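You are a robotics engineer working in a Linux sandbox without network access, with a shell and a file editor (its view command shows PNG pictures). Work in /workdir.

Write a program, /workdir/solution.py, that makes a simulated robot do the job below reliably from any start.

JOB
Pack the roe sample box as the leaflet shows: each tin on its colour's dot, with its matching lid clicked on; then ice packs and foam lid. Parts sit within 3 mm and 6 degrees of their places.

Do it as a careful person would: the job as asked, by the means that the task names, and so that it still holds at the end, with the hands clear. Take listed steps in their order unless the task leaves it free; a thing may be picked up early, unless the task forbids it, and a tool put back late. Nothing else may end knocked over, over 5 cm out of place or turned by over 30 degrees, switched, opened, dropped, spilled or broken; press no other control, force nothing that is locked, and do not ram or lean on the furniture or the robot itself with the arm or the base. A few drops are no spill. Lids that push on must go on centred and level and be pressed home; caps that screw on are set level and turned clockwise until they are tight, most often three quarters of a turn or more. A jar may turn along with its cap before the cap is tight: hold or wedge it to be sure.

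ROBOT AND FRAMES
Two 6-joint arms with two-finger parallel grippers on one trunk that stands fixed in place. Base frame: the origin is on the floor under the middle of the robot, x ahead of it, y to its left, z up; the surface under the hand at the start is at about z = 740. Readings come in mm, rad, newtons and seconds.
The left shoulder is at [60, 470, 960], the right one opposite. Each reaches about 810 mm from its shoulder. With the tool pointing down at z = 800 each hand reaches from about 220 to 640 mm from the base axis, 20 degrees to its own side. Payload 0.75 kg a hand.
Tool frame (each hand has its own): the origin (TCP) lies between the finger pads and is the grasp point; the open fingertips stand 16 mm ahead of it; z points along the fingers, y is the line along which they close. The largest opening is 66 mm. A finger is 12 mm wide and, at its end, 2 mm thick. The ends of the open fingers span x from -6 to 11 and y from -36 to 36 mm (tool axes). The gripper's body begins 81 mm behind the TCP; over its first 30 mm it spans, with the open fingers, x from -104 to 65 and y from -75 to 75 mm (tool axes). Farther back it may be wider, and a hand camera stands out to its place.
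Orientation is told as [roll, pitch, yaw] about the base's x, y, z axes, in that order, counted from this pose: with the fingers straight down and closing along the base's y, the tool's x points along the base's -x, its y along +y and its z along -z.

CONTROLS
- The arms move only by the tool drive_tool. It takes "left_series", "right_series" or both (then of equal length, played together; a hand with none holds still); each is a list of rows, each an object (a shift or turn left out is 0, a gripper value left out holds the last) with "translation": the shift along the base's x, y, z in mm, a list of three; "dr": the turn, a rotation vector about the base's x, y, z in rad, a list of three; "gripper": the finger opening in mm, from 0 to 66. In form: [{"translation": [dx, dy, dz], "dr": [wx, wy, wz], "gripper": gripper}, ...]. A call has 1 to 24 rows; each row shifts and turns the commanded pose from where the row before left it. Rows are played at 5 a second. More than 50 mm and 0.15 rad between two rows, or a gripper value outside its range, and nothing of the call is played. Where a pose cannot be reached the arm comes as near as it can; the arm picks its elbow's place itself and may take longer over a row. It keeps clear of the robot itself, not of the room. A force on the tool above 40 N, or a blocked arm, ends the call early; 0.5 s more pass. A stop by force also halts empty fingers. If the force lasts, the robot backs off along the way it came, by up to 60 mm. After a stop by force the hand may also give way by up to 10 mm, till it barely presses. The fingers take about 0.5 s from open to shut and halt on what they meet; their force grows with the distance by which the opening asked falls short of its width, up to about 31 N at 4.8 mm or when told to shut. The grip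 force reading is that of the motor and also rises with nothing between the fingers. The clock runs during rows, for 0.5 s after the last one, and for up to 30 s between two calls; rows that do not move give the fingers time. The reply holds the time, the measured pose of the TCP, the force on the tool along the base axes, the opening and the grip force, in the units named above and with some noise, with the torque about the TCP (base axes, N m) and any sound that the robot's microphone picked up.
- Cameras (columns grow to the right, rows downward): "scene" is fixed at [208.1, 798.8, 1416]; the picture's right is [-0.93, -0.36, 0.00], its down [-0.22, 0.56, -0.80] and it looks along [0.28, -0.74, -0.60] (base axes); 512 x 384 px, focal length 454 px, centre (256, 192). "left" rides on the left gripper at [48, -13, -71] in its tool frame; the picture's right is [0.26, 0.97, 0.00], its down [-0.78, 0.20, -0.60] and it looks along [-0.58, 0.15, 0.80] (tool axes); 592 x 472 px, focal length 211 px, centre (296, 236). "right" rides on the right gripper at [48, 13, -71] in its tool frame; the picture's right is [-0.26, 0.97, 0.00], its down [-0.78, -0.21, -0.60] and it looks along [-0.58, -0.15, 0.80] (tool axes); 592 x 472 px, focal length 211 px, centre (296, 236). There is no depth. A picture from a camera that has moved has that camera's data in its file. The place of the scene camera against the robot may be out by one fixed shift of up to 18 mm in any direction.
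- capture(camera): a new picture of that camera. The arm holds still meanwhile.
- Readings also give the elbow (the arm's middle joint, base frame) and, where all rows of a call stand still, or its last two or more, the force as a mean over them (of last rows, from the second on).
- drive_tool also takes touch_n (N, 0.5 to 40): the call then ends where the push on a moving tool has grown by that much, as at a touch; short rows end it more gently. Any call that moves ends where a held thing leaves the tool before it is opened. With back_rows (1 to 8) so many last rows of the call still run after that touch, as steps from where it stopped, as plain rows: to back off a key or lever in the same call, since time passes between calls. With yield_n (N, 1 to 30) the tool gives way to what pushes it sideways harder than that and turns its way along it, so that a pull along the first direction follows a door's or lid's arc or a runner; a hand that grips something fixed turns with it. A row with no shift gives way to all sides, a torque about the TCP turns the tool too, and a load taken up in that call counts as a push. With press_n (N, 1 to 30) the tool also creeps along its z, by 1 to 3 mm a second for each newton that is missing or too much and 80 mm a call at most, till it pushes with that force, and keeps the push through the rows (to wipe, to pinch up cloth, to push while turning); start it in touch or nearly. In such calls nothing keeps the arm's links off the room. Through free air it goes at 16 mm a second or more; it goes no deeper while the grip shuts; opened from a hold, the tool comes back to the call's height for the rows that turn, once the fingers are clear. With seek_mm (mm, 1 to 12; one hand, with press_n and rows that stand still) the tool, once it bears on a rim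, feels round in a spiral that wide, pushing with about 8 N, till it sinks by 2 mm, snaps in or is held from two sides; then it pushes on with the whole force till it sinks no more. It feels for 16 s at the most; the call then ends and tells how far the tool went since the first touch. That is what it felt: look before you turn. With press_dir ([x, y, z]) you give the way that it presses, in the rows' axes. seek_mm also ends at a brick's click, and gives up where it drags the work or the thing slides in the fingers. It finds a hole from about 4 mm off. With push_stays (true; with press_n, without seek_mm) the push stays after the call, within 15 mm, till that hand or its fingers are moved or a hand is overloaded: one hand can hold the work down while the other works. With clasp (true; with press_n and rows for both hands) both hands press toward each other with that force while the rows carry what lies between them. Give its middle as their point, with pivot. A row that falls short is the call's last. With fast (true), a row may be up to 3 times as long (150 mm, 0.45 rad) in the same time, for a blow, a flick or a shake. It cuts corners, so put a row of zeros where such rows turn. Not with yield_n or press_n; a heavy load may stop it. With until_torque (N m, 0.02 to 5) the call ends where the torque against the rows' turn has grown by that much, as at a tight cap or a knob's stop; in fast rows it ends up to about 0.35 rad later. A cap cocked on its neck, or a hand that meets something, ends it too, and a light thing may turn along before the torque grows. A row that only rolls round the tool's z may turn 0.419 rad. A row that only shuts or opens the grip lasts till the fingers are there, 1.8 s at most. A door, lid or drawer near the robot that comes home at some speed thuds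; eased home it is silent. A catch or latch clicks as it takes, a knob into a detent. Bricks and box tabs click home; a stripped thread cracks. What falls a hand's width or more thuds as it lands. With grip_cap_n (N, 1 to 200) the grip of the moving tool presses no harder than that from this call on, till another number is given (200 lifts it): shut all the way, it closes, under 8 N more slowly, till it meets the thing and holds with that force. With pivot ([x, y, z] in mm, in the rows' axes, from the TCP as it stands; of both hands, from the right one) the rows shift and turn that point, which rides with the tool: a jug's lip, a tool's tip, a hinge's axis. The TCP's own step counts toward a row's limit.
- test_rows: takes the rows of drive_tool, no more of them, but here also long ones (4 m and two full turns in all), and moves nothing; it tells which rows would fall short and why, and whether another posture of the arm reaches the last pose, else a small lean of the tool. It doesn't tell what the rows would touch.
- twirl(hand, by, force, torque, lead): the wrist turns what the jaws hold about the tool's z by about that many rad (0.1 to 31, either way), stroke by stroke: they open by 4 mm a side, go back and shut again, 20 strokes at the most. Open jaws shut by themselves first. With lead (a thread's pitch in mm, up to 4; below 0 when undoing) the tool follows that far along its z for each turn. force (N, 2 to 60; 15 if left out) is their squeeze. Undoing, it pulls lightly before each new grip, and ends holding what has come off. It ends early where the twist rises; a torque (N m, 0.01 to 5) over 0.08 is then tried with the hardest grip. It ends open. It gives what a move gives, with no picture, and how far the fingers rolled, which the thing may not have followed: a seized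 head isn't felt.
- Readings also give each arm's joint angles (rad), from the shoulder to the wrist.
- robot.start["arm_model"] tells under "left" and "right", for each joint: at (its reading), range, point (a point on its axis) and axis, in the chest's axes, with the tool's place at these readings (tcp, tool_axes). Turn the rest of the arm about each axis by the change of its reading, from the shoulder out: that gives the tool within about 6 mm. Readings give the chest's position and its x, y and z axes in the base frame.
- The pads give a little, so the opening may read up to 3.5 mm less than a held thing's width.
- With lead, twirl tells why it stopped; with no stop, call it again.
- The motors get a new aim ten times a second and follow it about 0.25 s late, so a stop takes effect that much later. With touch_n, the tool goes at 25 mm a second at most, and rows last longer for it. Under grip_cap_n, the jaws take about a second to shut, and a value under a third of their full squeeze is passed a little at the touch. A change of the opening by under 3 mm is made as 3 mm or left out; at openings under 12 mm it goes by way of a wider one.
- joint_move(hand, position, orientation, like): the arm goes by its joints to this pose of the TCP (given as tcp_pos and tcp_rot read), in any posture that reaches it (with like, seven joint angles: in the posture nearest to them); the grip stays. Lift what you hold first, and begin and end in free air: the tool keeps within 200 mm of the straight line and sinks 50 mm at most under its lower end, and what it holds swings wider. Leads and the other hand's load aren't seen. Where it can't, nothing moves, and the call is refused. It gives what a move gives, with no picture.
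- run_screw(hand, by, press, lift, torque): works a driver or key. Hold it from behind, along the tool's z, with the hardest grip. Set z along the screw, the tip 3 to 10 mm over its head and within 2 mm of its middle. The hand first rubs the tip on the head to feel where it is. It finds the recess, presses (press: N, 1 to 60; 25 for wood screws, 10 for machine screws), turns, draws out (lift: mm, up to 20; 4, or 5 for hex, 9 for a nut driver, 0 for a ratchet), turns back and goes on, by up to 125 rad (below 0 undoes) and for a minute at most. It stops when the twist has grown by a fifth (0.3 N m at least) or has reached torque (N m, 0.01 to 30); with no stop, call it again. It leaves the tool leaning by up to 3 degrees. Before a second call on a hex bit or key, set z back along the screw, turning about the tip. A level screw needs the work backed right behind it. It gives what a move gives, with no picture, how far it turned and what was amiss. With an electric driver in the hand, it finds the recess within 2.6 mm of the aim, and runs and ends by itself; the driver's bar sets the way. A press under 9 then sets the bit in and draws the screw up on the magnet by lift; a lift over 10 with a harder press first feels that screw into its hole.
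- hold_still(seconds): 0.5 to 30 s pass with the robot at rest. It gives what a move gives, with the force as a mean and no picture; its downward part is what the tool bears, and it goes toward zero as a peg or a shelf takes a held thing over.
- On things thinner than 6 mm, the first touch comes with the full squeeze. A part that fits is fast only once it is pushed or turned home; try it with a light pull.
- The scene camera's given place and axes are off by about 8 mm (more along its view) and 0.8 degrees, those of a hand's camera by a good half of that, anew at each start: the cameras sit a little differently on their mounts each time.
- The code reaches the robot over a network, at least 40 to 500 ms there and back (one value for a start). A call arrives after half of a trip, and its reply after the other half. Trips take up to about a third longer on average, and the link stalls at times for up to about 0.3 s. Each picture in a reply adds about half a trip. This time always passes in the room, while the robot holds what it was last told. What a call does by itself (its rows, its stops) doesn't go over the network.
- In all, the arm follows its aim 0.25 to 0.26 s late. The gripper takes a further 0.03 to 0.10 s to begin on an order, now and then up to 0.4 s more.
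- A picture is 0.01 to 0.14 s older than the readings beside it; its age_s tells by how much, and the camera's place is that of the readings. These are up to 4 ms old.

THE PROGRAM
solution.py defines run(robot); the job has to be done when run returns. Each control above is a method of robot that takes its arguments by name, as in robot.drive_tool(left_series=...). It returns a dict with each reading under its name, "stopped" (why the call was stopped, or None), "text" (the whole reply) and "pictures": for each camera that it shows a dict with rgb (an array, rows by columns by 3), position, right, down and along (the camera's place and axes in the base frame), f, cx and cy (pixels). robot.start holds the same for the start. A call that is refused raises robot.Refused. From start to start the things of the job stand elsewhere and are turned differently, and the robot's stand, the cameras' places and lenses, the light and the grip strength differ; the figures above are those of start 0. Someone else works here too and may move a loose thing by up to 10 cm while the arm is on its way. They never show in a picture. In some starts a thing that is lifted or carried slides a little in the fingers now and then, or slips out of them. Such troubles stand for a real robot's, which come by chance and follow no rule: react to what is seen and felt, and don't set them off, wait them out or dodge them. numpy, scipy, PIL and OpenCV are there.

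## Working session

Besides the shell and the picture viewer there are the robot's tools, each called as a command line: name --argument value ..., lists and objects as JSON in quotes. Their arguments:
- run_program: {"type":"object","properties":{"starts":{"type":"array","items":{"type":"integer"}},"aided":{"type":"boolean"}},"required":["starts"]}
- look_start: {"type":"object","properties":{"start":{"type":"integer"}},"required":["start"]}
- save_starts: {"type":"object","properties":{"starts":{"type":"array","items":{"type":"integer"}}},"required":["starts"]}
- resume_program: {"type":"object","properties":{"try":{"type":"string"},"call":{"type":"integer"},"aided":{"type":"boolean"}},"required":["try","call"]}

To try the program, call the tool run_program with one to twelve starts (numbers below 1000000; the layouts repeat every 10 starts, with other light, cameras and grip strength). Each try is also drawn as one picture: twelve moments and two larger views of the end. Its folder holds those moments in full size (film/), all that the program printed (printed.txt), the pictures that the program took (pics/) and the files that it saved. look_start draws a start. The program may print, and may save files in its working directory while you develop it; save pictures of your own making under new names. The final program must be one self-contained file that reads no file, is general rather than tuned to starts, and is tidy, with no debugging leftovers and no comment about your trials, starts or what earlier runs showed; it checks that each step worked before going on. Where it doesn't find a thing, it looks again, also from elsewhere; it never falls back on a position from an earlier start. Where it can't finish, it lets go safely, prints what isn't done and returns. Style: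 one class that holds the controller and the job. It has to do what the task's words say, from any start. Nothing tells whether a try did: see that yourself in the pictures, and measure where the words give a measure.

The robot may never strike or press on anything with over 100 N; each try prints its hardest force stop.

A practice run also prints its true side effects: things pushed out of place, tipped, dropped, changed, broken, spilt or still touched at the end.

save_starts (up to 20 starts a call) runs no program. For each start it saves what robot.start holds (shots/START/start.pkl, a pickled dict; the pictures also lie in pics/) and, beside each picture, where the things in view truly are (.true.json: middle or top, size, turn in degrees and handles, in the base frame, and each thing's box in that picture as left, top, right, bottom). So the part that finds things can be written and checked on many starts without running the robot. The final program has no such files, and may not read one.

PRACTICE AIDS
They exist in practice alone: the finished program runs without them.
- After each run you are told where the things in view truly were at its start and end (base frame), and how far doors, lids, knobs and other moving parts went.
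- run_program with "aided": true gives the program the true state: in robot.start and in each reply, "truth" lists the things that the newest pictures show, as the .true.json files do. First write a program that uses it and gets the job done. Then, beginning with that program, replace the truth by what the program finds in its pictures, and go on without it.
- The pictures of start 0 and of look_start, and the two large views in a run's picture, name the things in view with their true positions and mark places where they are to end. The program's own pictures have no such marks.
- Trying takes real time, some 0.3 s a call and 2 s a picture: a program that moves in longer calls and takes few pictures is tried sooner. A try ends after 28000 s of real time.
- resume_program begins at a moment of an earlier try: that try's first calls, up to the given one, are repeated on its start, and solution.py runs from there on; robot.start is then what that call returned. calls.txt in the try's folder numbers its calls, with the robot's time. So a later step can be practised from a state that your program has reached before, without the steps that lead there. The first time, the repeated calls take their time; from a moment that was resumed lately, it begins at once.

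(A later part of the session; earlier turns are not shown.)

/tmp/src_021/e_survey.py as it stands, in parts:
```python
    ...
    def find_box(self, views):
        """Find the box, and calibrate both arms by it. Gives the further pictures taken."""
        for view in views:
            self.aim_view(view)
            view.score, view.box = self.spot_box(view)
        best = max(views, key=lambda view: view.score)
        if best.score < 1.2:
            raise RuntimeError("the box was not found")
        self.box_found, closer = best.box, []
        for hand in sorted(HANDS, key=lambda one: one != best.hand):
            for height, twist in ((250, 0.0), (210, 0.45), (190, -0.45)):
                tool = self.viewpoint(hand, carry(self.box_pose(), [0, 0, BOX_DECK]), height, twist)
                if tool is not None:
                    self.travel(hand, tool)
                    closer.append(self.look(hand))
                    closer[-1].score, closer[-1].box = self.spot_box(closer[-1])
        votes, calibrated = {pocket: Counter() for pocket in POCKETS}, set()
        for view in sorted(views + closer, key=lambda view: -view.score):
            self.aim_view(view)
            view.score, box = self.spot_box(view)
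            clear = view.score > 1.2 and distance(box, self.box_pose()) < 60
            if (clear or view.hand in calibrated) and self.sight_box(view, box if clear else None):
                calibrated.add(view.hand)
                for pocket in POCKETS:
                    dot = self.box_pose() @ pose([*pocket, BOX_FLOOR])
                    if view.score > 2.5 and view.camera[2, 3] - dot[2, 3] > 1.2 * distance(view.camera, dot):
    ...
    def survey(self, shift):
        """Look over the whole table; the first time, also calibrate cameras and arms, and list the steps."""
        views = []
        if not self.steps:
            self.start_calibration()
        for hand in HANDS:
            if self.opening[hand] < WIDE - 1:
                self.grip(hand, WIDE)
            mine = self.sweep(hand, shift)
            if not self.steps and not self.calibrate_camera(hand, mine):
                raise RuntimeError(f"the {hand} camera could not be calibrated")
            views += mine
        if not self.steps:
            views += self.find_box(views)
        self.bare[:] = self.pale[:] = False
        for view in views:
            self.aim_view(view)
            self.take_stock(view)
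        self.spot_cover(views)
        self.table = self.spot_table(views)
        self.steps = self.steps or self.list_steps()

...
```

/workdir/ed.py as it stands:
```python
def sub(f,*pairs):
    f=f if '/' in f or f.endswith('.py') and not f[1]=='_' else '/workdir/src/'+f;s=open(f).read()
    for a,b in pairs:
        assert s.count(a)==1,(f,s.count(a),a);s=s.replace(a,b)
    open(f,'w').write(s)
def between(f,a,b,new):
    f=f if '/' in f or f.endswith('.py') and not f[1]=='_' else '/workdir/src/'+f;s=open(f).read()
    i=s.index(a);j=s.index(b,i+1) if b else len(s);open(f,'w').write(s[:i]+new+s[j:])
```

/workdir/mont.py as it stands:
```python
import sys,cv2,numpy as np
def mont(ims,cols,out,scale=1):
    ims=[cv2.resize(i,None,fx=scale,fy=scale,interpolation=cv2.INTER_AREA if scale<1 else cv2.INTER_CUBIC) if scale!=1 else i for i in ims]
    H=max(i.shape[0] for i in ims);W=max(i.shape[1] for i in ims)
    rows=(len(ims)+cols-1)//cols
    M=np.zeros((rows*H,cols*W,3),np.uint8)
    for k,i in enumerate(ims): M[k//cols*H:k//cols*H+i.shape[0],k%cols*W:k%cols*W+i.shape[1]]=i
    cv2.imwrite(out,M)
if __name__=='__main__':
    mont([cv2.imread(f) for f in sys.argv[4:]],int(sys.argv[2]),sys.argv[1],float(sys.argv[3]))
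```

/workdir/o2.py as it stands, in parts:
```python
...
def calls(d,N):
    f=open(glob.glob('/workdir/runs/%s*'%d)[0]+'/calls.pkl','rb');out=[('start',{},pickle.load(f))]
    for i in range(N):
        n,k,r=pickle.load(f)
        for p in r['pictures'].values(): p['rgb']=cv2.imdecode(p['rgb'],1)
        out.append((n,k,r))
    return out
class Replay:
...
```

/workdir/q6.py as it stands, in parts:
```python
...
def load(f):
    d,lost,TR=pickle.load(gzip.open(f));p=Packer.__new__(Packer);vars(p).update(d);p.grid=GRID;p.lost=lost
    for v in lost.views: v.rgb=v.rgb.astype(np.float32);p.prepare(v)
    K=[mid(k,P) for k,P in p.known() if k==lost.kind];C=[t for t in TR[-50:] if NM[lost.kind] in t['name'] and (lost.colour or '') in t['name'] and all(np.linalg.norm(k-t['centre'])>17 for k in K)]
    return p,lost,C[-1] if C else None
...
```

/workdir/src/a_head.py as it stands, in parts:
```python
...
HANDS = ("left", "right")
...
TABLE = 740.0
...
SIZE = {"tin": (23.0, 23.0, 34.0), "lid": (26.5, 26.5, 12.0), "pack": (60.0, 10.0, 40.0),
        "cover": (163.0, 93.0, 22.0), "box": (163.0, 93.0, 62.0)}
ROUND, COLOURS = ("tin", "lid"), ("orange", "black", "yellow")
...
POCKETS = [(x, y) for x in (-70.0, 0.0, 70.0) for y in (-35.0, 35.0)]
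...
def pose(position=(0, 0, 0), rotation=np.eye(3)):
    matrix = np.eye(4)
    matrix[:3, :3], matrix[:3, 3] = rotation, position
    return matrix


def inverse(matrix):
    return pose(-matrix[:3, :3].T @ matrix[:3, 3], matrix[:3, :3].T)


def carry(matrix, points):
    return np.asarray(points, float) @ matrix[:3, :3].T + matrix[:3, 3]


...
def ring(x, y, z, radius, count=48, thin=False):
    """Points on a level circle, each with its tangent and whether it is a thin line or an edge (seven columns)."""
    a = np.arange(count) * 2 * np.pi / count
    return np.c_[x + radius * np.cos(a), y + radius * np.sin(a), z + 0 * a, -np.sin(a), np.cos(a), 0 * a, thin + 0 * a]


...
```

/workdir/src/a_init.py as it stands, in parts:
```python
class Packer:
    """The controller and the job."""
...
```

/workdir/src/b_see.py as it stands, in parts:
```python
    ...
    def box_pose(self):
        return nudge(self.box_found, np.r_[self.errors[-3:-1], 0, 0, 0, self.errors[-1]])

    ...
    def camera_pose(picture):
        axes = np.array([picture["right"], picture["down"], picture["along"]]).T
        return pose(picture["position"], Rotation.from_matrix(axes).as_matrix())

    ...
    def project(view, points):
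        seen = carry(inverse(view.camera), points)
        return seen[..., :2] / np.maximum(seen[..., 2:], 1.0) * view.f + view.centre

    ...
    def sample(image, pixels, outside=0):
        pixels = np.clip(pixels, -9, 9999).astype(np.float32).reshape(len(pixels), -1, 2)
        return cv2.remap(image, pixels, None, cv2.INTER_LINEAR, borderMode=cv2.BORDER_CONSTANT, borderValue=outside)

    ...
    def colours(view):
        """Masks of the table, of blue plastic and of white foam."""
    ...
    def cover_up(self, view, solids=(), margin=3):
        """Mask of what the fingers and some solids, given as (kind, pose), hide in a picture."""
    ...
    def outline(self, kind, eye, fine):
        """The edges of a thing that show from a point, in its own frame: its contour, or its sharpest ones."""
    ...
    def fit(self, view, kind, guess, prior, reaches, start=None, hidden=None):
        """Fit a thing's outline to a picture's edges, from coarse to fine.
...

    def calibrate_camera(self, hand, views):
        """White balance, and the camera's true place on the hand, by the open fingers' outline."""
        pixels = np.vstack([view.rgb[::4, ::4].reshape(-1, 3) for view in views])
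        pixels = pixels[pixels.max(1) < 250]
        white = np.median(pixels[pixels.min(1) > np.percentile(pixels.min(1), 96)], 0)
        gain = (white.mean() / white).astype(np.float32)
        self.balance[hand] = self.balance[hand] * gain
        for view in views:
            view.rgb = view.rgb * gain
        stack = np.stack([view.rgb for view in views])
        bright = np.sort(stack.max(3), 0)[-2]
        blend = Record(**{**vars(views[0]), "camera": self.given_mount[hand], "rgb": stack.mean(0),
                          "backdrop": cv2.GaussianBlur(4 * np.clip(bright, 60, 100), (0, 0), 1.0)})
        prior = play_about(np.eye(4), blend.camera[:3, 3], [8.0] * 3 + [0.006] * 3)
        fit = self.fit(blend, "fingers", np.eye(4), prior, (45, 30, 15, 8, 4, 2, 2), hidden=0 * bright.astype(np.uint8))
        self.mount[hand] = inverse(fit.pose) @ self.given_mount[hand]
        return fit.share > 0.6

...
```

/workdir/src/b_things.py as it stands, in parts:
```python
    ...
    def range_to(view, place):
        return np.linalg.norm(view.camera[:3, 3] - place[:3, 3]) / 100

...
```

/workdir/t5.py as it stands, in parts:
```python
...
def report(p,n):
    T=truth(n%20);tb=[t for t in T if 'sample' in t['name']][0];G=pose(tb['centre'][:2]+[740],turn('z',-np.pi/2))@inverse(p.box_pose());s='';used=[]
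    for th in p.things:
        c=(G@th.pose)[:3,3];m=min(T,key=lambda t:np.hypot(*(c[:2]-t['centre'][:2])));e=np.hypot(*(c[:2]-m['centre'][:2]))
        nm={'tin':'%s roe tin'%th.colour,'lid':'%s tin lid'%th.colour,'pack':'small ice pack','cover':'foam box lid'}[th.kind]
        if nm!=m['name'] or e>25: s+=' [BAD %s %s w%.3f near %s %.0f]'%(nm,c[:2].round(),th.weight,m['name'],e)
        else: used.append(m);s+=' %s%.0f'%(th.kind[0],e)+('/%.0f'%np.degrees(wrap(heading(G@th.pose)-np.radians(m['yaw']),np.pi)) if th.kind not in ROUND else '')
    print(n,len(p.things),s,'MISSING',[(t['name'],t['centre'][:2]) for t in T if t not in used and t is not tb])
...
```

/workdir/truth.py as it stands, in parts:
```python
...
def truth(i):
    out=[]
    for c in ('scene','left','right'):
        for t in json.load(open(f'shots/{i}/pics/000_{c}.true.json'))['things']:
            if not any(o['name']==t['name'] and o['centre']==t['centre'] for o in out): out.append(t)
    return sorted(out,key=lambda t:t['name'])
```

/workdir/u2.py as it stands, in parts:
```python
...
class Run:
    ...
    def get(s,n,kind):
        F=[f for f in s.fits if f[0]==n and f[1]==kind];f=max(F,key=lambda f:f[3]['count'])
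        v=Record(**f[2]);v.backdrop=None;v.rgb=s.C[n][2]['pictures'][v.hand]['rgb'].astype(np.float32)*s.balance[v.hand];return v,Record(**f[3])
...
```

```bash
cd /workdir && grep -E "choose_thing|recover|look_round|survey" runs/024_start49/log.txt | cut -c1-150; echo; grep -E "choose_thing|recover|look_round|survey" runs/021_start29/log.txt | cut -c1-150 | head -12; cat o2.py | head -40; cat rec.py
```

```text
0 survey (0.0,)
78   choose_thing tin orange [435. 109.] right cost 3.9 tilt 35
109   choose_thing tin orange [423. 319.] left cost 13.0 tilt 15
129   choose_thing tin orange [412.  57.] right cost 3.2 tilt 25
133 recover RuntimeError('it was not where it had been seen')
133   choose_thing tin yellow [412.  57.] right cost 2.9 tilt 25
145 recover RuntimeError('it slipped out of the fingers')
146 look_round [412.15  55.34 827.52]
155   choose_thing tin orange [410.  54.] right cost 3.1 tilt 25
159 recover RuntimeError('it was not where it had been seen')
159   choose_thing tin yellow [411.  54.] right cost 2.8 tilt 25
188   choose_thing tin orange [636. 231.] left cost 13.2 tilt 25
201 recover RuntimeError('it slipped out of the fingers')
202 look_round [635.57 233.59 827.84]
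209   choose_thing tin orange [636. 234.] left cost 13.2 tilt 25
229   choose_thing tin orange [412.  57.] right cost 3.2 tilt 25
260   choose_thing tin black [700. 351.] left cost 13.9 tilt 25
281   choose_thing tin black [411.  57.] right cost 2.7 tilt 30
294 recover RuntimeError('it slipped out of the fingers')
295 look_round [535.1  -62.96 828.42]
300 recover RuntimeError('it was not found where it fell')
300 look_round [663.24  65.98 765.91]
335   choose_thing tin black [605.  96.] left cost 14.2 tilt 30
356   choose_thing tin black [413.  37.] right cost 2.7 tilt 25
387 survey (1.0,)
452 survey (-1.0,)

0 survey (0.0,)
77   choose_thing tin orange [436. 111.] right cost 4.0 tilt 35
108   choose_thing tin yellow [424. 320.] left cost 13.0 tilt 15
126   choose_thing tin yellow [413.  57.] right cost 2.9 tilt 30
157   choose_thing tin orange [637. 234.] left cost 13.2 tilt 25
177   choose_thing tin orange [413.  57.] right cost 3.2 tilt 25
208   choose_thing tin black [701. 353.] left cost 14.0 tilt 25
226   choose_thing tin black [413.  58.] right cost 2.8 tilt 30
257   choose_thing tin black [607.  96.] left cost 14.3 tilt 30
275   choose_thing tin black [412.  57.] right cost 3.1 tilt 25
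307   choose_thing tin yellow [677.  75.] left cost 20.4 tilt 45
325   choose_thing tin yellow [ 332. -183.] right cost 1.5 tilt 0
# replay only the survey of a recorded run; keep state and views
from t5 import *
def calls(d,N):
    f=open(glob.glob('/workdir/runs/%s*'%d)[0]+'/calls.pkl','rb');out=[('start',{},pickle.load(f))]
    for i in range(N):
        n,k,r=pickle.load(f)
        for p in r['pictures'].values(): p['rgb']=cv2.imdecode(p['rgb'],1)
        out.append((n,k,r))
    return out
class Replay:
    def __init__(s,C): s.C=C;s.start=C[0][2];s.i=0;s.last=s.start
    def drive_tool(s,**k):
        if s.C[s.i+1][0]=='drive_tool': s.i+=1;s.last=s.C[s.i][2]
        return s.last
    def capture(s,camera):
        s.i+=1
        while s.C[s.i][0]!='capture' or s.C[s.i][1]['camera']!=camera: s.i+=1
        return s.C[s.i][2]
def survey(d):
    p=Packer(Replay(calls(d,100)));V=[];f=p.take_stock;p.take_stock=lambda v:(V.append(v),f(v));p.survey(0.0);del p.take_stock
    return p,V
def save(p,name): pickle.dump({k:v for k,v in vars(p).items() if k not in('robot','reply')},open('/workdir/v/st_%s.pkl'%name,'wb'))
def state(name):
    p=Packer.__new__(Packer);vars(p).update(pickle.load(open('/workdir/v/st_%s.pkl'%name,'rb')));p.steps=p.list_steps();return p
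RUNS={0:'015_start0',1:'016_start1',2:'016_start2',3:'016_start3',4:'015_start4',5:'016_start5',6:'016_start6',7:'015_start7',8:'012_start8',9:'016_start9'}
if __name__=='__main__':
    ims=[]
    for n in map(int,sys.argv[1:]):
        p,V=survey(RUNS[n]);report(p,n);save(p,n)
        im=themap(p).copy();m=p.table[::-1,::-1];im[m&(im==[120,0,0]).all(2)]=(255,160,0);e=m^cv2.erode(m.astype(np.uint8),np.ones((3,3))).astype(bool);im[e]=(0,0,255);ims.append(im)
        cv2.imwrite('v/map_%d.png'%n,im)
import pickle,sys,cv2,numpy as np,glob
from mont import mont
def load(d):
    d=glob.glob('/workdir/runs/%s*'%d)[0] if not d.startswith('/') else d
    f=open(d+'/calls.pkl','rb');out=[('start',{},pickle.load(f))]
    while True:
        try: n,k,r=pickle.load(f)
        except Exception: return out
        for p in r['pictures'].values(): p['rgb']=cv2.imdecode(p['rgb'],1)
        out.append((n,k,r))
if __name__=='__main__':
    C=load(sys.argv[1]);ims=[]
    for n in map(int,sys.argv[4:]):
        while C[n][0]!='capture': n-=1
        im=np.ascontiguousarray(list(C[n][2]['pictures'].values())[0]['rgb'][:340,60:520,::-1] if sys.argv[3][0]=='c' else list(C[n][2]['pictures'].values())[0]['rgb'][...,::-1]);cv2.putText(im,str(n),(4,20),0,.7,(255,0,255),2);ims.append(im)
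    mont(ims,int(sys.argv[2]),'/workdir/v/a.png',float(sys.argv[3].lstrip('c')))
```

```bash
cd /workdir && awk '$1>=440 && $1<=480' runs/024_start47/log.txt | cut -c1-200; echo; awk '$1>=110 && $1<=122' runs/024_start48/log.txt | cut -c1-200;  awk '$1>=306 && $1<=316' runs/024_start50/log.txt | cut -c1-200
```

```text
441   align True box 0.88/49 cont 0.70/95 held 0.77/99 rel(rad,tan,z) [  2.9 -14.   49.9] lean 2.2 yaw 60.1 inhand [ 1.8 -0.  17.4] est-true [ 1.3 -0.5  0.9]
443   align True box 0.81/39 cont 0.74/83 held 0.73/94 rel(rad,tan,z) [ 5.6 -8.9 38.1] lean 0.2 yaw 59.9 inhand [ 1.7 -0.  17.7] est-true [0.8 0.2 1.1]
444   sink [ 1.4 -2.   2.9 -0.  -0.2 -0.1] F[ 1. -1.  5.] op50.8  
445   sink [-0.7  2.  -2.4  0.  -0.2 -0.1] F[ 3. -4.  5.] op50.8  
446   sink [-1.7  0.8 -0.7  0.3  0.1 -0.1] F[-6.  6.  4.] op50.8  
447   align True box 0.66/39 cont 0.91/59 held 0.76/97 rel(rad,tan,z) [-1.3 -3.2 20.6] lean 0.2 yaw 60.0 inhand [ 1.8 -0.  17.5] est-true [1.  0.1 0.6]
448   sink [-0.  -0.3 -1.4  0.4  0.2 -0. ] F[-12.  12.   3.] op50.8  
449   sink [ 0.7 -0.7  0.9  0.3  0.1  0.1] F[-5.  6.  6.] op50.8  
450   sink [ 1.5 -1.8  3.3  0.  -0.  -0. ] F[ 2. -3.  4.] op50.8  
451   align True box 0.73/44 cont 0.84/31 held 0.76/97 rel(rad,tan,z) [ 1.4  0.1 14.2] lean 0.1 yaw 60.0 inhand [ 1.9 -0.1 17.3] est-true [ 1.1 -0.4  0.2]
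452   sink [ 2.3 -2.8  7.6 -0.4 -0.3 -0.1] F[-0.  0.  9.] op50.8  
453   sink [ 3.2 -2.7  6.1 -0.5 -1.2 -0.6] F[ 2. -3. 11.] op51.0  
454   play F[ 4. -4.  2.] op50.8 stopped in row 3 (left hand): it sank and bears again, or is held from two sides; the comm 
455   sink [ 0.3 -0.4  4.9 -1.5 -1.3  0. ] F[-4.  3.  4.] op50.8  
456   sink [ 0.8 -1.1  4.9 -1.7 -1.5 -0. ] F[-5.  4.  7.] op50.8  
457   sink [ 0.3 -0.5  4.4 -1.8 -1.7 -0. ] F[-11.  10.  12.] op50.8  
457   insert False
457 recover RuntimeError('it did not go in')
457 insert lid [-70.  35.] left
459 insert RAISED RuntimeError('it does not show in the fingers')
459 recover RuntimeError('it does not show in the fingers')
459 insert lid [-70.  35.] left
461   align True box 0.87/47 cont 0.78/124 held 0.54/67 rel(rad,tan,z) [  5.4 -11.9  58.7] lean 3.1 yaw 59.9 inhand [ 3.3 -0.6 14.9] est-true [-1.7  0.3  4.7]
463 insert RAISED RuntimeError('it does not show in the fingers')
463 recover RuntimeError('it does not show in the fingers')
463 set_down 
463   choose_spot [383.76 253.5 ]
468   sink [ 0.1 -0.9  3.4  0.1 -0.3  0.3] F[-7.  3. 11.] op50.8  
470 pick 
470   choose_thing lid orange [384. 253.] left cost 4.0 tilt 35
470 approach left hold 35 op 66 cost 4.0
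473   learn lid 0.89/134/1.00 sur 0.8 step [ 3.   1.5 -0.1 -0.3  0.1 -0.2]
475   learn lid 0.91/137/1.00 sur 1.0 step [ 0.3 -0.2  0.3 -0.3  0.2 -0.3]
477   learn lid 0.92/138/1.00 sur 0.6 step [-0.1 -0.2  0.  -0.2  0.1  1. ]
480   lower True [ 0.   0.4 -1.1 -0.4 -0.6 -0.8] F[ 0. -1.  6.] op65.9  

116 approach RAISED RuntimeError('it was not where it had been seen')
116 pick RAISED RuntimeError('it was not where it had been seen')
116 recover RuntimeError('it was not where it had been seen')
116 pick 
116   choose_thing tin orange [424. 384.] left cost 4.9 tilt 20
116 approach left hold 20 op 66 cost 4.9
119   learn tin 0.84/98/1.00 sur 0.9 step [ 1.  -0.   0.5 -0.4  0.2  0.6]
121   learn tin 0.89/102/1.00 sur 0.5 step [-0.2 -0.2  0.9 -0.1  0.1 -0.5]
306 look_round [310.56 -22.33 740.  ]
314 approach RAISED RuntimeError('it was not where it had been seen')
314 pick RAISED RuntimeError('it was not where it had been seen')
314 recover RuntimeError('it was not where it had been seen')
314 pick 
314   choose_thing tin black [ 321. -101.] right cost 2.1 tilt 5
314 approach right hold 5 op 66 cost 2.1
```

```bash
cd /workdir && export OMP_NUM_THREADS=1 && cat truth.py; cat > c1.py <<'E'
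# colour statistics of tins and lids in all logged runs
from u2 import *
import os
def one(d):
    n=int(d.split('start')[1]);R=Run(d);T=truth(n%10);out=[];p=R.p;best={}
    for f in R.fits:
        if f[1] in ROUND and f[3]['share']>0.6 and f[3]['shown']>0.5 and abs(f[3]['pose'][2,3]-TABLE)<6 and f[0]>0:
            best.setdefault((f[2]['camera'].tobytes()[:0],tuple(f[2]['read'][:3,3].round(1)),f[1],tuple((f[3]['pose'][:2,3]/30).round())),f)
    caps={}
    for i,c in enumerate(R.C):
        if c[0]=='capture':
            h=c[1]['camera'];pic=c[2]['pictures'][h];caps[tuple((p.camera_pose(pic)@inverse(p.given_mount[h]))[:3,3].round(1))]=i
    seen=set()
    for key,f in best.items():
        i=caps.get(key[1])
        if i is None: continue
        P=f[3]['pose'];C=[t for t in T if ('roe tin' if f[1]=='tin' else 'tin lid') in t['name']];m=min(C,key=lambda t:np.hypot(*(P[:2,3]-t['centre'][:2])))
        if np.hypot(*(P[:2,3]-m['centre'][:2]))>24 or (i,id(m)) in seen: continue
        seen.add((i,id(m)));v=Record(**f[2]);v.rgb=R.C[i][2]['pictures'][v.hand]['rgb'].astype(np.float32)*R.balance[v.hand]
        pts=np.vstack([ring(0,0,SIZE[f[1]][2],s*16,24)[:,:3] for s in (.3,.6,.8,1)]);px=p.project(v,carry(P,pts));ok=p.sample(p.cover_up(v),px,1)[:,0]==0
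        if ok.sum()<60: continue
        e=v.camera[:3,3]-P[:3,3]
        out.append(dict(run=d,call=i,hand=v.hand,kind=f[1],colour=m['name'].split()[0],id=T.index(m),rgb=p.sample(v.rgb,px[ok])[:,0],range=np.linalg.norm(e),el=e[2]/np.linalg.norm(e),bal=R.balance[v.hand],px=px.mean(0)))
    return out
if __name__=='__main__':
    from multiprocessing import Pool
    D=[os.path.basename(os.path.dirname(f)) for f in sorted(glob.glob('runs/02[0-9]*/fits.pkl'))]
    pickle.dump(sum(Pool(2).map(one,D,1),[]),open('v/colours.pkl','wb'))
E
time python3 c1.py; cat > c2.py <<'E'
import pickle,numpy as np
np.set_printoptions(suppress=True,linewidth=200,precision=2)
A=pickle.load(open('v/colours.pkl','rb'));print(len(A))
def hue(a):
    r,g,b=np.median(a['rgb'],0)+4;return (g-b)/(r-b),(r-b)/r
for d in sorted({a['run'] for a in A}):
    s=d[4:]
    for k in ('tin','lid'):
        for c in ('orange','yellow'):
            H=[hue(a)[0] for a in A if (a['run'],a['kind'],a['colour'])==(d,k,c)]
            s+=' %s%s %.2f-%.2f'%(k[0],c[0],min(H),max(H)) if H else ' -'
        S=[hue(a)[1] for a in A if (a['run'],a['kind'])==(d,k) and a['colour']!='black'];B=[hue(a)[1] for a in A if (a['run'],a['kind'],a['colour'])==(d,k,'black')]
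        s+=' sat %.2f<%.2f |'%(max(B or [0]),min(S or [0]))
    print(s)
E
python3 c2.py
```

```text
import json,glob
def truth(i):
    out=[]
    for c in ('scene','left','right'):
        for t in json.load(open(f'shots/{i}/pics/000_{c}.true.json'))['things']:
            if not any(o['name']==t['name'] and o['centre']==t['centre'] for o in out): out.append(t)
    return sorted(out,key=lambda t:t['name'])
6201
start3 to 0.22-0.30 ty 0.54-0.58 sat 0.07<0.39 | lo 0.38-0.54 ly 0.79-0.83 sat 0.06<0.07 |
start20 to -0.03-0.81 ty 0.52-0.58 sat 0.04<0.03 | lo 0.38-0.46 ly 0.80-0.93 sat 0.02<0.25 |
start21 to 0.20-0.30 ty 0.41-0.81 sat 0.08<0.37 | lo 0.15-0.43 ly 0.76-0.93 sat 0.01<0.15 |
start22 to 0.23-0.29 ty 0.53-0.58 sat 0.02<0.43 | lo 0.33-0.48 ly 0.77-0.85 sat -0.01<0.27 |
start23 to 0.24-0.31 ty 0.52-0.57 sat 0.13<0.41 | lo 0.36-0.81 ly 0.80-1.02 sat 0.11<-0.13 |
start24 to 0.22-0.31 ty 0.51-0.57 sat 0.04<0.40 | lo 0.33-0.44 ly 0.77-0.88 sat 0.03<0.24 |
start25 to 0.25-0.31 ty 0.53-0.58 sat 0.12<0.40 | lo 0.36-0.94 ly 0.80-1.36 sat 0.79<0.05 |
start26 to 0.21-0.31 ty 0.53-0.58 sat 0.14<0.49 | lo 0.36-1.01 ly 0.77-0.91 sat 0.10<0.13 |
start27 to 0.24-0.32 ty 0.53-0.57 sat 0.05<0.47 | lo 0.38-0.49 ly 0.81-0.90 sat 0.00<0.22 |
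start28 to 0.24-0.29 ty 0.52-0.56 sat 0.16<0.40 | lo 0.36-0.45 ly 0.75-0.83 sat 0.81<0.45 |
start29 to 0.23-0.29 ty 0.47-0.55 sat 0.12<0.43 | lo -1.85-13.45 ly 0.75-0.83 sat 0.09<-0.00 |
start30 to 0.23-0.55 ty 0.50-0.59 sat 0.02<0.35 | lo 0.35-0.42 ly 0.75-0.83 sat -0.04<0.24 |
start31 to 0.21-0.31 ty 0.53-0.81 sat 0.11<0.40 | lo 0.35-0.46 ly 0.80-0.92 sat 0.05<0.42 |
start32 to 0.25-0.29 ty 0.52-0.57 sat 0.06<0.45 | lo 0.35-0.81 ly 0.80-0.91 sat 0.06<0.18 |
start33 to 0.24-0.30 ty 0.51-0.57 sat 0.14<0.42 | lo 0.10-0.44 ly 0.76-0.82 sat 0.02<0.03 |
start34 to 0.23-0.30 ty 0.51-0.58 sat 0.06<0.41 | lo 0.32-0.51 ly 0.75-0.94 sat 0.03<0.11 |
start37 to 0.22-0.30 ty 0.51-0.57 sat 0.85<0.43 | lo 0.36-0.46 ly 0.79-1.08 sat 0.02<0.12 |
start40 to 0.24-0.31 ty 0.50-0.59 sat 0.08<0.47 | lo 0.39-0.46 ly 0.86-1.87 sat 0.01<0.04 |
start41 to 0.26-0.33 ty 0.54-0.69 sat 0.05<0.37 | lo 0.47-0.75 ly 0.84-1.07 sat -0.01<0.37 |
start42 to 0.25-0.30 ty 0.54-0.58 sat 0.05<0.42 | lo 0.38-0.55 ly 0.81-1.09 sat 0.04<0.16 |
start43 to 0.24-0.30 ty 0.54-0.59 sat 0.13<0.38 | lo -0.43-0.58 ly 0.80-0.99 sat 0.04<-0.00 |
start44 to 0.17-0.32 ty 0.46-0.59 sat 0.10<0.47 | lo 0.26-0.46 ly 0.62-1.00 sat 0.04<0.20 |
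start45 to 0.24-0.29 ty 0.49-0.55 sat 0.02<0.38 | lo 0.32-0.45 ly 0.66-0.85 sat 0.01<0.06 |
start46 to 0.18-0.28 ty 0.54-0.60 sat 0.03<0.46 | lo 0.35-0.45 ly 0.80-0.88 sat 0.00<0.28 |
start47 to 0.26-0.57 ty 0.53-0.57 sat 0.13<0.50 | lo 0.37-0.45 ly 0.80-0.85 sat 0.10<0.22 |
start48 to 0.22-0.30 ty 0.53-0.58 sat 0.10<0.43 | lo 0.37-0.50 ly 0.79-0.94 sat 0.78<0.28 |
start49 to 0.15-0.29 ty 0.33-0.57 sat 0.05<0.36 | lo -0.12-0.49 ly 0.65-0.85 sat 0.01<0.17 |
start50 to 0.24-0.29 ty 0.53-0.58 sat 0.06<0.42 | lo 0.37-0.46 ly 0.78-1.02 sat 0.05<0.14 |
start51 to 0.25-0.29 ty 0.51-0.58 sat 0.09<0.41 | lo 0.31-0.43 ly 0.79-0.86 sat 0.02<0.43 |
real	0m40.186s
user	1m10.325s
sys	0m5.037s
```

```bash
cd /workdir && export OMP_NUM_THREADS=1 && cat > c3.py <<'E'
exec(open('c2.py').read().split('for d in')[0])
import sys
for d in sorted({a['run'] for a in A}):
    B={a['hand']:a['bal'] for a in A if a['run']==d};s=d[9:]
    for h in ('left','right'):
        s+='  %s %s'%(h[0],B.get(h))
        for c in ('orange','yellow'):
            H=[hue(a)[0] for a in A if (a['run'],a['kind'],a['colour'],a['hand'])==(d,'tin',c,h)]
            s+=' %s %.2f'%(c[0],np.median(H)) if H else ' -'
    print(s)
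for a in A:
    if a['run']=='024_start49' and a['kind']=='tin' and a['colour']=='yellow' and a['call']<200: print(a['call'],a['hand'],a['id'],round(a['range']),'%.2f'%a['el'],np.median(a['rgb'],0).round(),np.array(hue(a)))
E
python3 c3.py; python3 rec.py 024_start49 2 1 8 12 114 133
```

```text
6201
3  l [0.94 0.95 1.13] o 0.27 y 0.56  r [0.99 1.   1.01] - y 0.57
20  l [0.97 0.99 1.04] o 0.27 y 0.55  r [0.95 1.   1.06] o 0.28 y 0.57
21  l [0.95 0.95 1.12] o 0.24 y 0.50  r [0.96 0.99 1.06] o 0.27 y 0.56
22  l [0.99 1.   1.01] o 0.26 y 0.55  r [1.01 1.   0.99] o 0.27 y 0.56
23  l [0.92 0.98 1.12] o 0.28 y 0.55  r [0.94 0.99 1.08] - y 0.56
24  l [0.98 0.98 1.05] o 0.27 y 0.55  r [0.94 0.99 1.08] o 0.27 y 0.56
25  l [0.91 0.97 1.15] o 0.28 y 0.56  r [1.01 0.97 1.02] o 0.26 y 0.58
26  l [0.92 0.98 1.12] o 0.29 y 0.55  r [0.89 1.   1.15] o 0.27 y 0.56
27  l [0.95 1.   1.06] o 0.28 y 0.56  r [0.96 1.   1.05] o 0.26 -
28  l [0.9  0.99 1.15] o 0.26 y 0.54  r [0.93 0.98 1.1 ] - y 0.55
29  l [0.96 0.95 1.11] o 0.25 y 0.51  r [0.96 0.98 1.07] o 0.27 y 0.55
30  l [1.   0.99 1.01] o 0.25 y 0.55  r [0.99 0.99 1.02] o 0.27 y 0.55
31  l [0.94 0.99 1.09] o 0.27 y 0.55  r [0.94 0.99 1.09] o 0.28 y 0.56
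32  l [0.94 0.99 1.08] o 0.27 y 0.55  r [0.99 0.99 1.02] o 0.27 y 0.56
33  l [0.94 0.99 1.08] o 0.27 y 0.55  r [0.95 0.99 1.07] - y 0.54
34  l [0.97 0.99 1.04] o 0.26 y 0.55  r [0.94 1.01 1.06] o 0.27 y 0.56
37  l [0.95 0.99 1.07] o 0.27 y 0.56  r [0.96 0.99 1.05] o 0.26 -
40  l [0.95 0.99 1.07] o 0.27 y 0.55  r [0.95 0.99 1.07] o 0.30 y 0.58
41  l [0.97 1.   1.03] o 0.28 y 0.57  r [0.94 1.01 1.05] o 0.26 y 0.56
42  l [0.95 1.   1.06] o 0.27 y 0.56  r [0.94 0.99 1.08] o 0.27 y 0.57
43  l [0.95 0.98 1.07] o 0.27 y 0.56  r [0.92 0.99 1.1 ] - y 0.58
44  l [0.96 0.93 1.13] o 0.23 y 0.47  r [0.94 0.99 1.08] o 0.29 y 0.57
45  l [1.02 0.97 1.02] o 0.26 y 0.53  r [0.96 1.   1.04] o 0.26 -
46  l [0.97 1.   1.02] o 0.25 y 0.57  r [0.97 1.01 1.02] o 0.26 y 0.57
47  l [0.95 0.98 1.08] o 0.28 y 0.55  r [0.88 0.98 1.18] o 0.27 -
48  l [0.93 1.   1.08] o 0.27 y 0.56  r [0.97 1.   1.04] - y 0.57
49  l [0.93 0.94 1.17] o 0.23 y 0.41  r [0.95 1.   1.06] o 0.28 y 0.56
50  l [0.94 0.98 1.09] o 0.26 y 0.56  r [0.95 0.98 1.09] o 0.26 y 0.56
51  l [0.93 0.98 1.1 ] o 0.26 y 0.55  r [0.94 0.99 1.08] o 0.27 y 0.56
6 left 13 587 0.54 [174. 127.  96.] [0.4  0.44]
8 left 12 332 0.94 [175. 126.  96.] [0.39 0.44]
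8 left 13 513 0.61 [174. 126.  93.] [0.41 0.45]
10 left 12 316 1.00 [188. 142. 119.] [0.33 0.36]
12 left 13 450 0.69 [204. 148. 111.] [0.4  0.45]
19 left 13 578 0.53 [196. 145. 110.] [0.41 0.43]
21 left 13 487 0.63 [205. 148. 108.] [0.41 0.46]
25 left 12 379 0.82 [177. 128.  93.] [0.42 0.46]
25 left 13 367 0.85 [181. 130.  93.] [0.42 0.47]
27 left 12 356 0.88 [184. 131.  94.] [0.41 0.48]
29 left 12 355 0.87 [181. 128.  90.] [0.41 0.49]
44 right 13 504 0.60 [189. 146.  91.] [0.56 0.51]
51 right 13 554 0.52 [201. 158. 101.] [0.57 0.49]
67 right 13 407 0.66 [191. 148.  92.] [0.57 0.51]
69 right 13 382 0.62 [176. 136.  86.] [0.56 0.5 ]
74 left 13 382 0.67 [202. 146. 107.] [0.41 0.46]
76 left 13 433 0.54 [191. 140. 107.] [0.4  0.43]
113 left 12 187 0.92 [139.  95.  65.] [0.41 0.52]
115 left 12 162 0.90 [144. 100.  68.] [0.43 0.52]
117 left 12 142 0.86 [130.  88.  58.] [0.41 0.53]
```

```bash
cd /workdir && export OMP_NUM_THREADS=1 && cat > c4.py <<'E'
from u2 import *
R=Run('024_start49');V=[c[2]['pictures']['left']['rgb'] for c in R.C[:34] if c[0]=='capture' and c[1]['camera']=='left']
P=np.vstack([v[::4,::4].reshape(-1,3) for v in V]);P=P[P.max(1)<250];t=np.percentile(P.min(1),96);ims=[]
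for v in V[:15:2]:
    im=v[...,::-1].copy();m=((v.min(2)>t)&(v.max(2)<250)).astype(np.uint8);im[(cv2.dilate(m,np.ones((3,3)))-m)>0]=(255,0,255);ims.append(im)
mont(ims,4,'v/a.png',.5)
E
python3 c4.py
```

```text
(no output)
```

View /workdir/v/a.png

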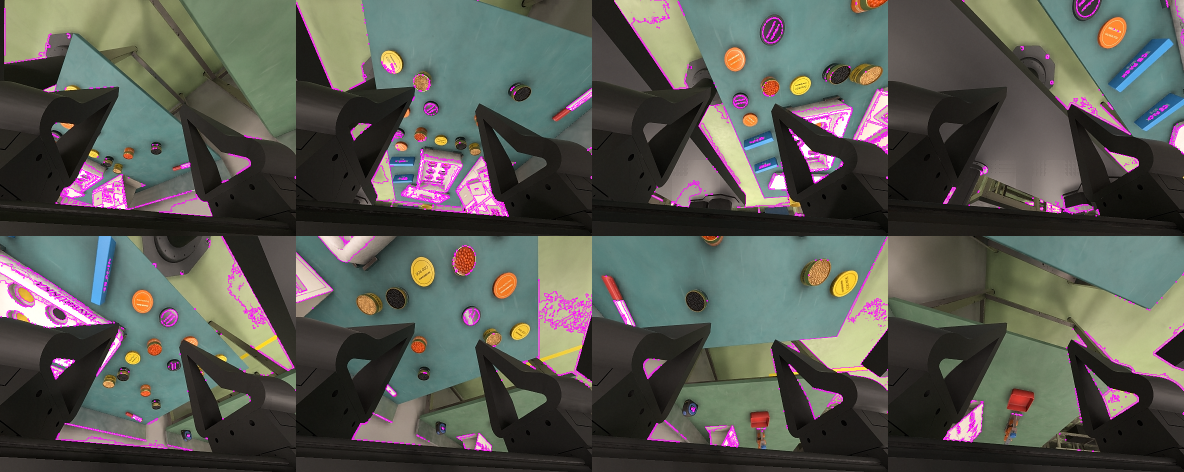

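```bash
cd /workdir && export OMP_NUM_THREADS=1 && cat > /tmp/e.py <<'E'
from ed import *
sub('b_see.py',
('''    def calibrate_camera(self, hand, views):
        """White balance, and the camera's true place on the hand, by the open fingers' outline."""
        pixels = np.vstack([view.rgb[::4, ::4].reshape(-1, 3) for view in views])
        pixels = pixels[pixels.max(1) < 250]
        white = np.median(pixels[pixels.min(1) > np.percentile(pixels.min(1), 96)], 0)
        gain = (white.mean() / white).astype(np.float32)
        self.balance[hand] = self.balance[hand] * gain
        for view in views:
            view.rgb = view.rgb * gain
''','''    def balance_white(self, hand, views, pixels, share):
        """Scale a camera's colours, in its pictures so far too, so that the palest share of some pixels is grey."""
        pixels = pixels[(pixels / self.balance[hand]).max(1) < 250]
        white = np.median(pixels[pixels.min(1) >= np.quantile(pixels.min(1), 1 - share)], 0)
        gain = (white.mean() / white).astype(np.float32)
        self.balance[hand] = self.balance[hand] * gain
        for view in views:
            view.rgb = view.rgb * gain

    def calibrate_camera(self, hand, views):
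        """A rough white balance, and the camera's true place on the hand, by the open fingers' outline."""
        self.balance_white(hand, views, np.vstack([view.rgb[::4, ::4].reshape(-1, 3) for view in views]), 0.04)
'''))
sub('e_survey.py',
('''        """Find the box, and calibrate both arms by it. Gives the further pictures taken."""''',
'''        """Find the box, calibrate both arms and the colours by it, and read its dots. Gives the further pictures taken."""'''),
('''        votes, calibrated = {pocket: Counter() for pocket in POCKETS}, set()
''','''        for hand in HANDS:
            mine = [view for view in views + closer if view.hand == hand]
            foam = [view.rgb[self.cover_up(view, [("box", view.box)], 0) > self.cover_up(view)] for view in mine if view.score > 1.2]
            if foam:
                self.balance_white(hand, mine, np.vstack(foam), 0.6)
        votes, calibrated = {pocket: Counter() for pocket in POCKETS}, set()
'''))
E
PYTHONPATH=/workdir python3 /tmp/e.py; cat > c5.py <<'E'
# replay the survey; balance and colour statistics
from o2 import *
import os
def one(d):
    n=int(d.split('start')[1]);p=Packer(Replay(calls(d,100)));out=[];T=truth(n%10);s=''
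    co=p.colour_of
    def colour_of(view,kind,place,hidden):
        r=co(view,kind,place,hidden)
        if r:
            h,ra=(0,10) if kind=='dot' else (SIZE[kind][2],16);px=p.project(view,carry(place,np.vstack([ring(0,0,h,k*ra,24)[:,:3] for k in (.3,.6,.8,1)])))
            last[kind,tuple(place[:3,3])]=np.median(p.sample(view.rgb,px[p.sample(hidden,px,1)[:,0]==0])[:,0],0)
            if kind=='dot': out.append((d,view.hand,'dot',tuple((inverse(p.box_pose())@place)[:2,3].round()),last[kind,tuple(place[:3,3])],0,0))
        return r
    last={};p.colour_of=colour_of;en=p.enter
    def enter(view,fit):
        if fit.kind in ROUND and fit.colour:
            m=min(T,key=lambda t:np.hypot(*(fit.pose[:2,3]-t['centre'][:2])))
            if ('roe tin' if fit.kind=='tin' else 'tin lid') in m['name']: out.append((d,view.hand,fit.kind,m['name'].split()[0],last[fit.kind,tuple(fit.pose[:3,3])],p.range_to(view,fit.pose),fit.share))
        return en(view,fit)
    p.enter=enter;p.survey(0.0);report(p,n);print('   ',p.balance,flush=True)
    return [o[:3]+(p.dots[o[3]],)+o[4:] if o[2]=='dot' else o for o in out]
if __name__=='__main__':
    from multiprocessing import Pool
    D=[os.path.basename(f) for a in sys.argv[1:] for f in sorted(glob.glob('runs/%s*'%a))]
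    pickle.dump(sum(Pool(2).map(one,D,1),[]),open('v/colours2.pkl','wb'))
E
time timeout 570 python3 c5.py 021 022 023 024 | sed 's/array(//g; s/, dtype=float32)//g' | cut -c1-200
```

```text
21 17  l1 l2 t1 l1 l2 t1 t2 t2 t1 t2 l1 l1 p1/1 p1/-0 [BAD yellow roe tin [ 835. -657.] w0.006 near foam box lid 395] [BAD black roe tin [ 830. -699.] w0.004 near foam box lid 399] c0/-0 MISSING []
    {'left': [0.94, 0.97, 1.1 ], 'right': [0.95, 1.  , 1.05]}
20 15  l1 t1 t1 t3 t2 l1 l0 l3 t0 p1/0 l1 t2 l1 p3/1 c0/0 MISSING []
    {'left': [0.97, 0.99, 1.04], 'right': [0.95, 1.  , 1.06]}
22 18  t4 t1 l1 t2 t2 t1 l1 l1 l2 t2 l1 p1/0 l2 p1/0 [BAD black roe tin [ 773. -281.] w0.004 near foam sample box 324] [BAD black roe tin [ 565. -366.] w0.004 near foam box lid 154] [BAD black roe tin
    {'left': [0.99, 1.01, 1.01], 'right': [1.  , 1.  , 0.99]}
23 15  l1 t0 t1 t1 t1 t2 l1 l1 l1 l2 l2 p1/-1 p0/0 t0 c2/1 MISSING []
    {'left': [0.91, 0.98, 1.13], 'right': [0.93, 0.99, 1.1 ]}
24 15  t1 t2 t1 t1 l2 l2 l2 t1 l0 l1 l1 p2/-1 t2 p5/0 c6/0 MISSING []
    {'left': [0.97, 0.96, 1.08], 'right': [0.94, 1.  , 1.07]}
25 15  t1 t1 t1 t1 t0 l1 t3 l1 l2 l1 l4 l1 p1/-1 p2/-0 c0/0 MISSING []
    {'left': [0.92, 0.95, 1.17], 'right': [1.  , 0.98, 1.02]}
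26 15  t1 l3 l1 t2 l0 t1 t1 t1 l1 p2/-1 l2 t1 l2 p3/-0 c0/-0 MISSING []
    {'left': [0.92, 0.97, 1.14], 'right': [0.87, 1.01, 1.16]}
27 15  l1 t1 t1 l1 t1 l1 t2 t1 t2 l1 l1 p0/0 l1 p1/0 c4/0 MISSING []
    {'left': [0.95, 1.  , 1.06], 'right': [0.95, 1.  , 1.05]}
28 15  t4 t1 t1 l1 l2 t1 l1 l2 l0 t3 p1/-0 p0/-0 t3 l1 c0/-0 MISSING []
    {'left': [0.88, 0.98, 1.17], 'right': [0.92, 0.99, 1.1 ]}
29 15  t2 t1 l3 t2 t1 t2 l0 l1 l1 t1 p1/1 l1 p1/0 l2 c0/0 MISSING []
    {'left': [0.94, 0.92, 1.16], 'right': [0.94, 0.98, 1.09]}
30 15  l2 t1 t2 t2 l1 l3 t4 l3 t0 p1/0 l1 t2 l1 p1/-0 c1/0 MISSING []
    {'left': [1.01, 0.99, 1.01], 'right': [0.99, 1.  , 1.01]}
31 16  l2 l2 t0 l2 t3 l1 t0 t2 t1 p0/-1 l1 l1 t1 p1/0 [BAD black roe tin [ 302. -546.] w0.005 near foam box lid 150] c1/-0 MISSING []
    {'left': [0.94, 0.97, 1.11], 'right': [0.93, 0.99, 1.09]}
32 15  t3 t2 l1 t1 l1 t1 t1 l1 l1 t1 l2 l2 p1/0 p2/0 c1/-0 MISSING []
    {'left': [0.94, 0.97, 1.11], 'right': [0.98, 1.  , 1.02]}
33 17  t1 t1 t1 t0 t2 l1 l1 l1 l1 l1 l1 p1/-1 p0/0 t3 [BAD black roe tin [705. 127.] w0.005 near small ice pack 146] [BAD black roe tin [ 692. -101.] w0.005 near small ice pack 127] c4/0 MISSING []
    {'left': [0.94, 1.  , 1.07], 'right': [0.94, 1.  , 1.06]}
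34 15  t1 t1 l2 t0 t1 l1 t1 l0 l2 l1 l1 p1/0 t3 p4/0 c6/0 MISSING []
    {'left': [0.97, 0.93, 1.11], 'right': [0.93, 1.01, 1.06]}
37 15  l1 t2 t2 l0 t2 t2 t3 l1 t2 l1 l1 l2 p1/0 p2/-0 c3/0 MISSING []
    {'left': [0.94, 1.  , 1.06], 'right': [0.96, 0.99, 1.06]}
40 15  l1 l2 t0 t1 t0 t2 p1/0 l2 l2 t0 l1 l1 p1/1 t2 c0/0 MISSING []
    {'left': [0.93, 0.99, 1.08], 'right': [0.95, 0.99, 1.07]}
41 15  l5 l7 t7 t5 t4 t1 l8 t4 l2 l2 l2 t0 p0/-1 p2/0 c1/-0 MISSING []
    {'left': [1.01, 0.97, 1.02], 'right': [0.94, 1.02, 1.05]}
42 15  t3 l1 t1 t1 t0 t5 l1 l1 l0 t2 l2 l3 p1/0 p1/1 c1/-0 MISSING []
    {'left': [0.94, 0.98, 1.08], 'right': [0.93, 1.  , 1.08]}
43 15  l2 t1 t1 t1 t1 t2 l1 l1 l2 p1/0 l1 l1 p2/-1 t0 c2/0 MISSING []
    {'left': [0.93, 0.98, 1.1 ], 'right': [0.92, 1.  , 1.1 ]}
44 15  t1 t1 t1 t3 l1 l1 l2 t1 l0 l2 l0 p1/0 t2 p4/1 c18/0 MISSING []
    {'left': [0.95, 0.92, 1.15], 'right': [0.94, 0.99, 1.08]}
45 15  l1 t2 t1 t1 t1 t1 t2 l1 l2 l1 l1 p1/-1 l4 p1/-1 c0/-0 MISSING []
    {'left': [1.  , 0.96, 1.04], 'right': [0.96, 1.  , 1.04]}
46 15  t3 l1 t1 l2 t3 t0 l2 t1 l1 t1 p0/-1 l2 l2 p1/-1 c0/-0 MISSING []
    {'left': [0.98, 1.  , 1.02], 'right': [0.97, 1.01, 1.01]}
47 16  t1 l1 t2 t1 l1 l1 l1 t1 t2 t3 [BAD black roe tin [710.  -9.] w0.006 near black roe tin 156] l2 p0/0 p1/0 l1 c2/0 MISSING []
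    {'left': [0.94, 0.98, 1.09], 'right': [0.87, 0.99, 1.19]}
48 16  t2 t2 t1 l1 l1 t1 l0 l2 l1 [BAD orange roe tin [411. 355.] w0.006 near orange roe tin 27] p2/0 p1/-0 t2 l1 [BAD black roe tin [728. -32.] w0.004 near foam sample box 243] c1/-0 MISSING [('orang
    {'left': [0.93, 1.02, 1.06], 'right': [0.97, 1.01, 1.02]}
49 15  t1 t1 l1 t1 t2 t5 l0 l2 l1 t2 p2/1 l1 l1 p1/0 c2/-0 MISSING []
    {'left': [0.92, 0.99, 1.12], 'right': [0.94, 1.01, 1.06]}
50 15  l4 t3 t2 t2 l3 t5 l2 l4 p2/0 t0 l2 t2 l2 p1/1 c1/0 MISSING []
    {'left': [0.94, 0.97, 1.1 ], 'right': [0.94, 0.99, 1.08]}
51 15  l2 t1 l2 l1 l2 t5 t2 t1 t2 t2 l0 p1/-0 l1 p0/0 c0/-0 MISSING []
    {'left': [0.93, 0.99, 1.09], 'right': [0.94, 0.99, 1.07]}
real	8m49.800s
user	17m16.715s
sys	0m2.657s
```

```bash
cd /workdir && export OMP_NUM_THREADS=1 && diff <(cat keep/src_021/b_see.py keep/src_021/b_things.py) <(cat src/b_see.py src/b_things.py) | cut -c1-160 | head -120; grep -c "not where" runs/02[12]*/log.txt | tr '\n' ' '
```

```text
225,229c225,234
<         edges = [foot[facing]]
<         if fine:
<             edges.append(ring(0, 0, height, MARK[kind], 72, thin=kind == "lid"))
<         if kind == "lid" or not fine:
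<             edges.append(top[~facing])
---
>         above = eye[2] > height / 2
>         near, far = (top, foot) if above else (foot, top)
>         edges = [far[facing]]
>         if 0 < eye[2] < height:
>             edges.append(near[facing])
>         else:
>             if fine:
>                 edges.append(ring(0, 0, height * above, (MARK if above else UNDERSIDE)[kind], 72, kind == "lid" and above))
>             if kind == "lid" or not fine:
>                 edges.append(near[~facing])
230a236,237
>         if kind == "tin" and abs(eye[2] - height / 2) < 0.45 * away:
>             edges += [ring(0, 0, level, radius, 72)[top[:, :2] @ eye[:2] > 0.4 * radius * away] for level in LABEL]
336,340c343,346
<     def calibrate_camera(self, hand, views):
<         """White balance, and the camera's true place on the hand, by the open fingers' outline."""
<         pixels = np.vstack([view.rgb[::4, ::4].reshape(-1, 3) for view in views])
<         pixels = pixels[pixels.max(1) < 250]
<         white = np.median(pixels[pixels.min(1) > np.percentile(pixels.min(1), 96)], 0)
---
>     def balance_white(self, hand, views, pixels, share):
>         """Scale a camera's colours, in its pictures so far too, so that the palest share of some pixels is grey."""
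>         pixels = pixels[(pixels / self.balance[hand]).max(1) < 250]
>         white = np.median(pixels[pixels.min(1) >= np.quantile(pixels.min(1), 1 - share)], 0)
344a351,354
> 
>     def calibrate_camera(self, hand, views):
>         """A rough white balance, and the camera's true place on the hand, by the open fingers' outline."""
>         self.balance_white(hand, views, np.vstack([view.rgb[::4, ::4].reshape(-1, 3) for view in views]), 0.04)
349,351c359
<         about_camera = np.eye(6)
<         about_camera[:3, 3:] = np.cross(np.eye(3), -blend.camera[:3, 3]).T
<         prior = about_camera @ np.diag(np.r_[[8.0] * 3, [0.006] * 3] ** 2) @ about_camera.T
---
>         prior = play_about(np.eye(4), blend.camera[:3, 3], [8.0] * 3 + [0.006] * 3)
507a516,521
>     def stand(self, thing, place):
>         """List a thing that has come to stand on the table."""
>         self.bare &= ~self.footprint(thing.kind, upright(place, TABLE))
>         self.things.append(Record(kind=thing.kind, colour=thing.colour, pose=upright(place, TABLE), weight=0.05, doubt=0.0,
>                                   votes=Counter({(thing.kind, thing.colour): 0.1})))
> 
525c539,542
<         """Measure how the held thing sits in the fingers, where it may have slid. Gives whether it was found."""
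---
>         """Measure how the held thing sits in the fingers, where it may have slid. Gives whether it was found.
> 
>         The foam lid's outline hardly tells of a shift along its length, and its weight doesn't pull that way.
>         """
527c544,545
<         axes, best = np.kron(np.eye(2), tool[:3, :3]), Record(share=0.0, count=0)
---
>         guess, best = tool @ held.pose, Record(share=0.0, count=0)
>         along = 0.2 if held.kind == "cover" else 1.5
529,530c547,548
<             prior = axes @ np.diag(np.square([1.5 * slide, 0.6, 1.5 * slide, 0.012, 0.04 * slide, 0.012])) @ axes.T
<             fit = self.fit(view, held.kind, tool @ held.pose, prior, reaches)
---
>             prior = play_about(guess, tool[:3, 3], [along * slide, 0.6, 1.5 * slide, 0.012, 0.04 * slide, 0.012])
>             fit = self.fit(view, held.kind, guess, prior, reaches)
548a567,570
> 
>     def known(self, without=None):
>         """What is in the box and on the table, as a list of solids."""
>         return self.packed() + [(thing.kind, thing.pose) for thing in self.things if thing is not without]
runs/021_start20/log.txt:0 runs/021_start21/log.txt:0 runs/021_start22/log.txt:0 runs/021_start23/log.txt:0 runs/021_start24/log.txt:2 runs/021_start25/log.txt:0 runs/021_start26/log.txt:0 runs/021_start27/log.txt:0 runs/021_start28/log.txt:2 runs/021_start29/log.txt:0 runs/022_start30/log.txt:0 runs/022_start31/log.txt:0 runs/022_start32/log.txt:2 runs/022_start33/log.txt:4 runs/022_start34/log.txt:0 runs/022_start37/log.txt:0 
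```

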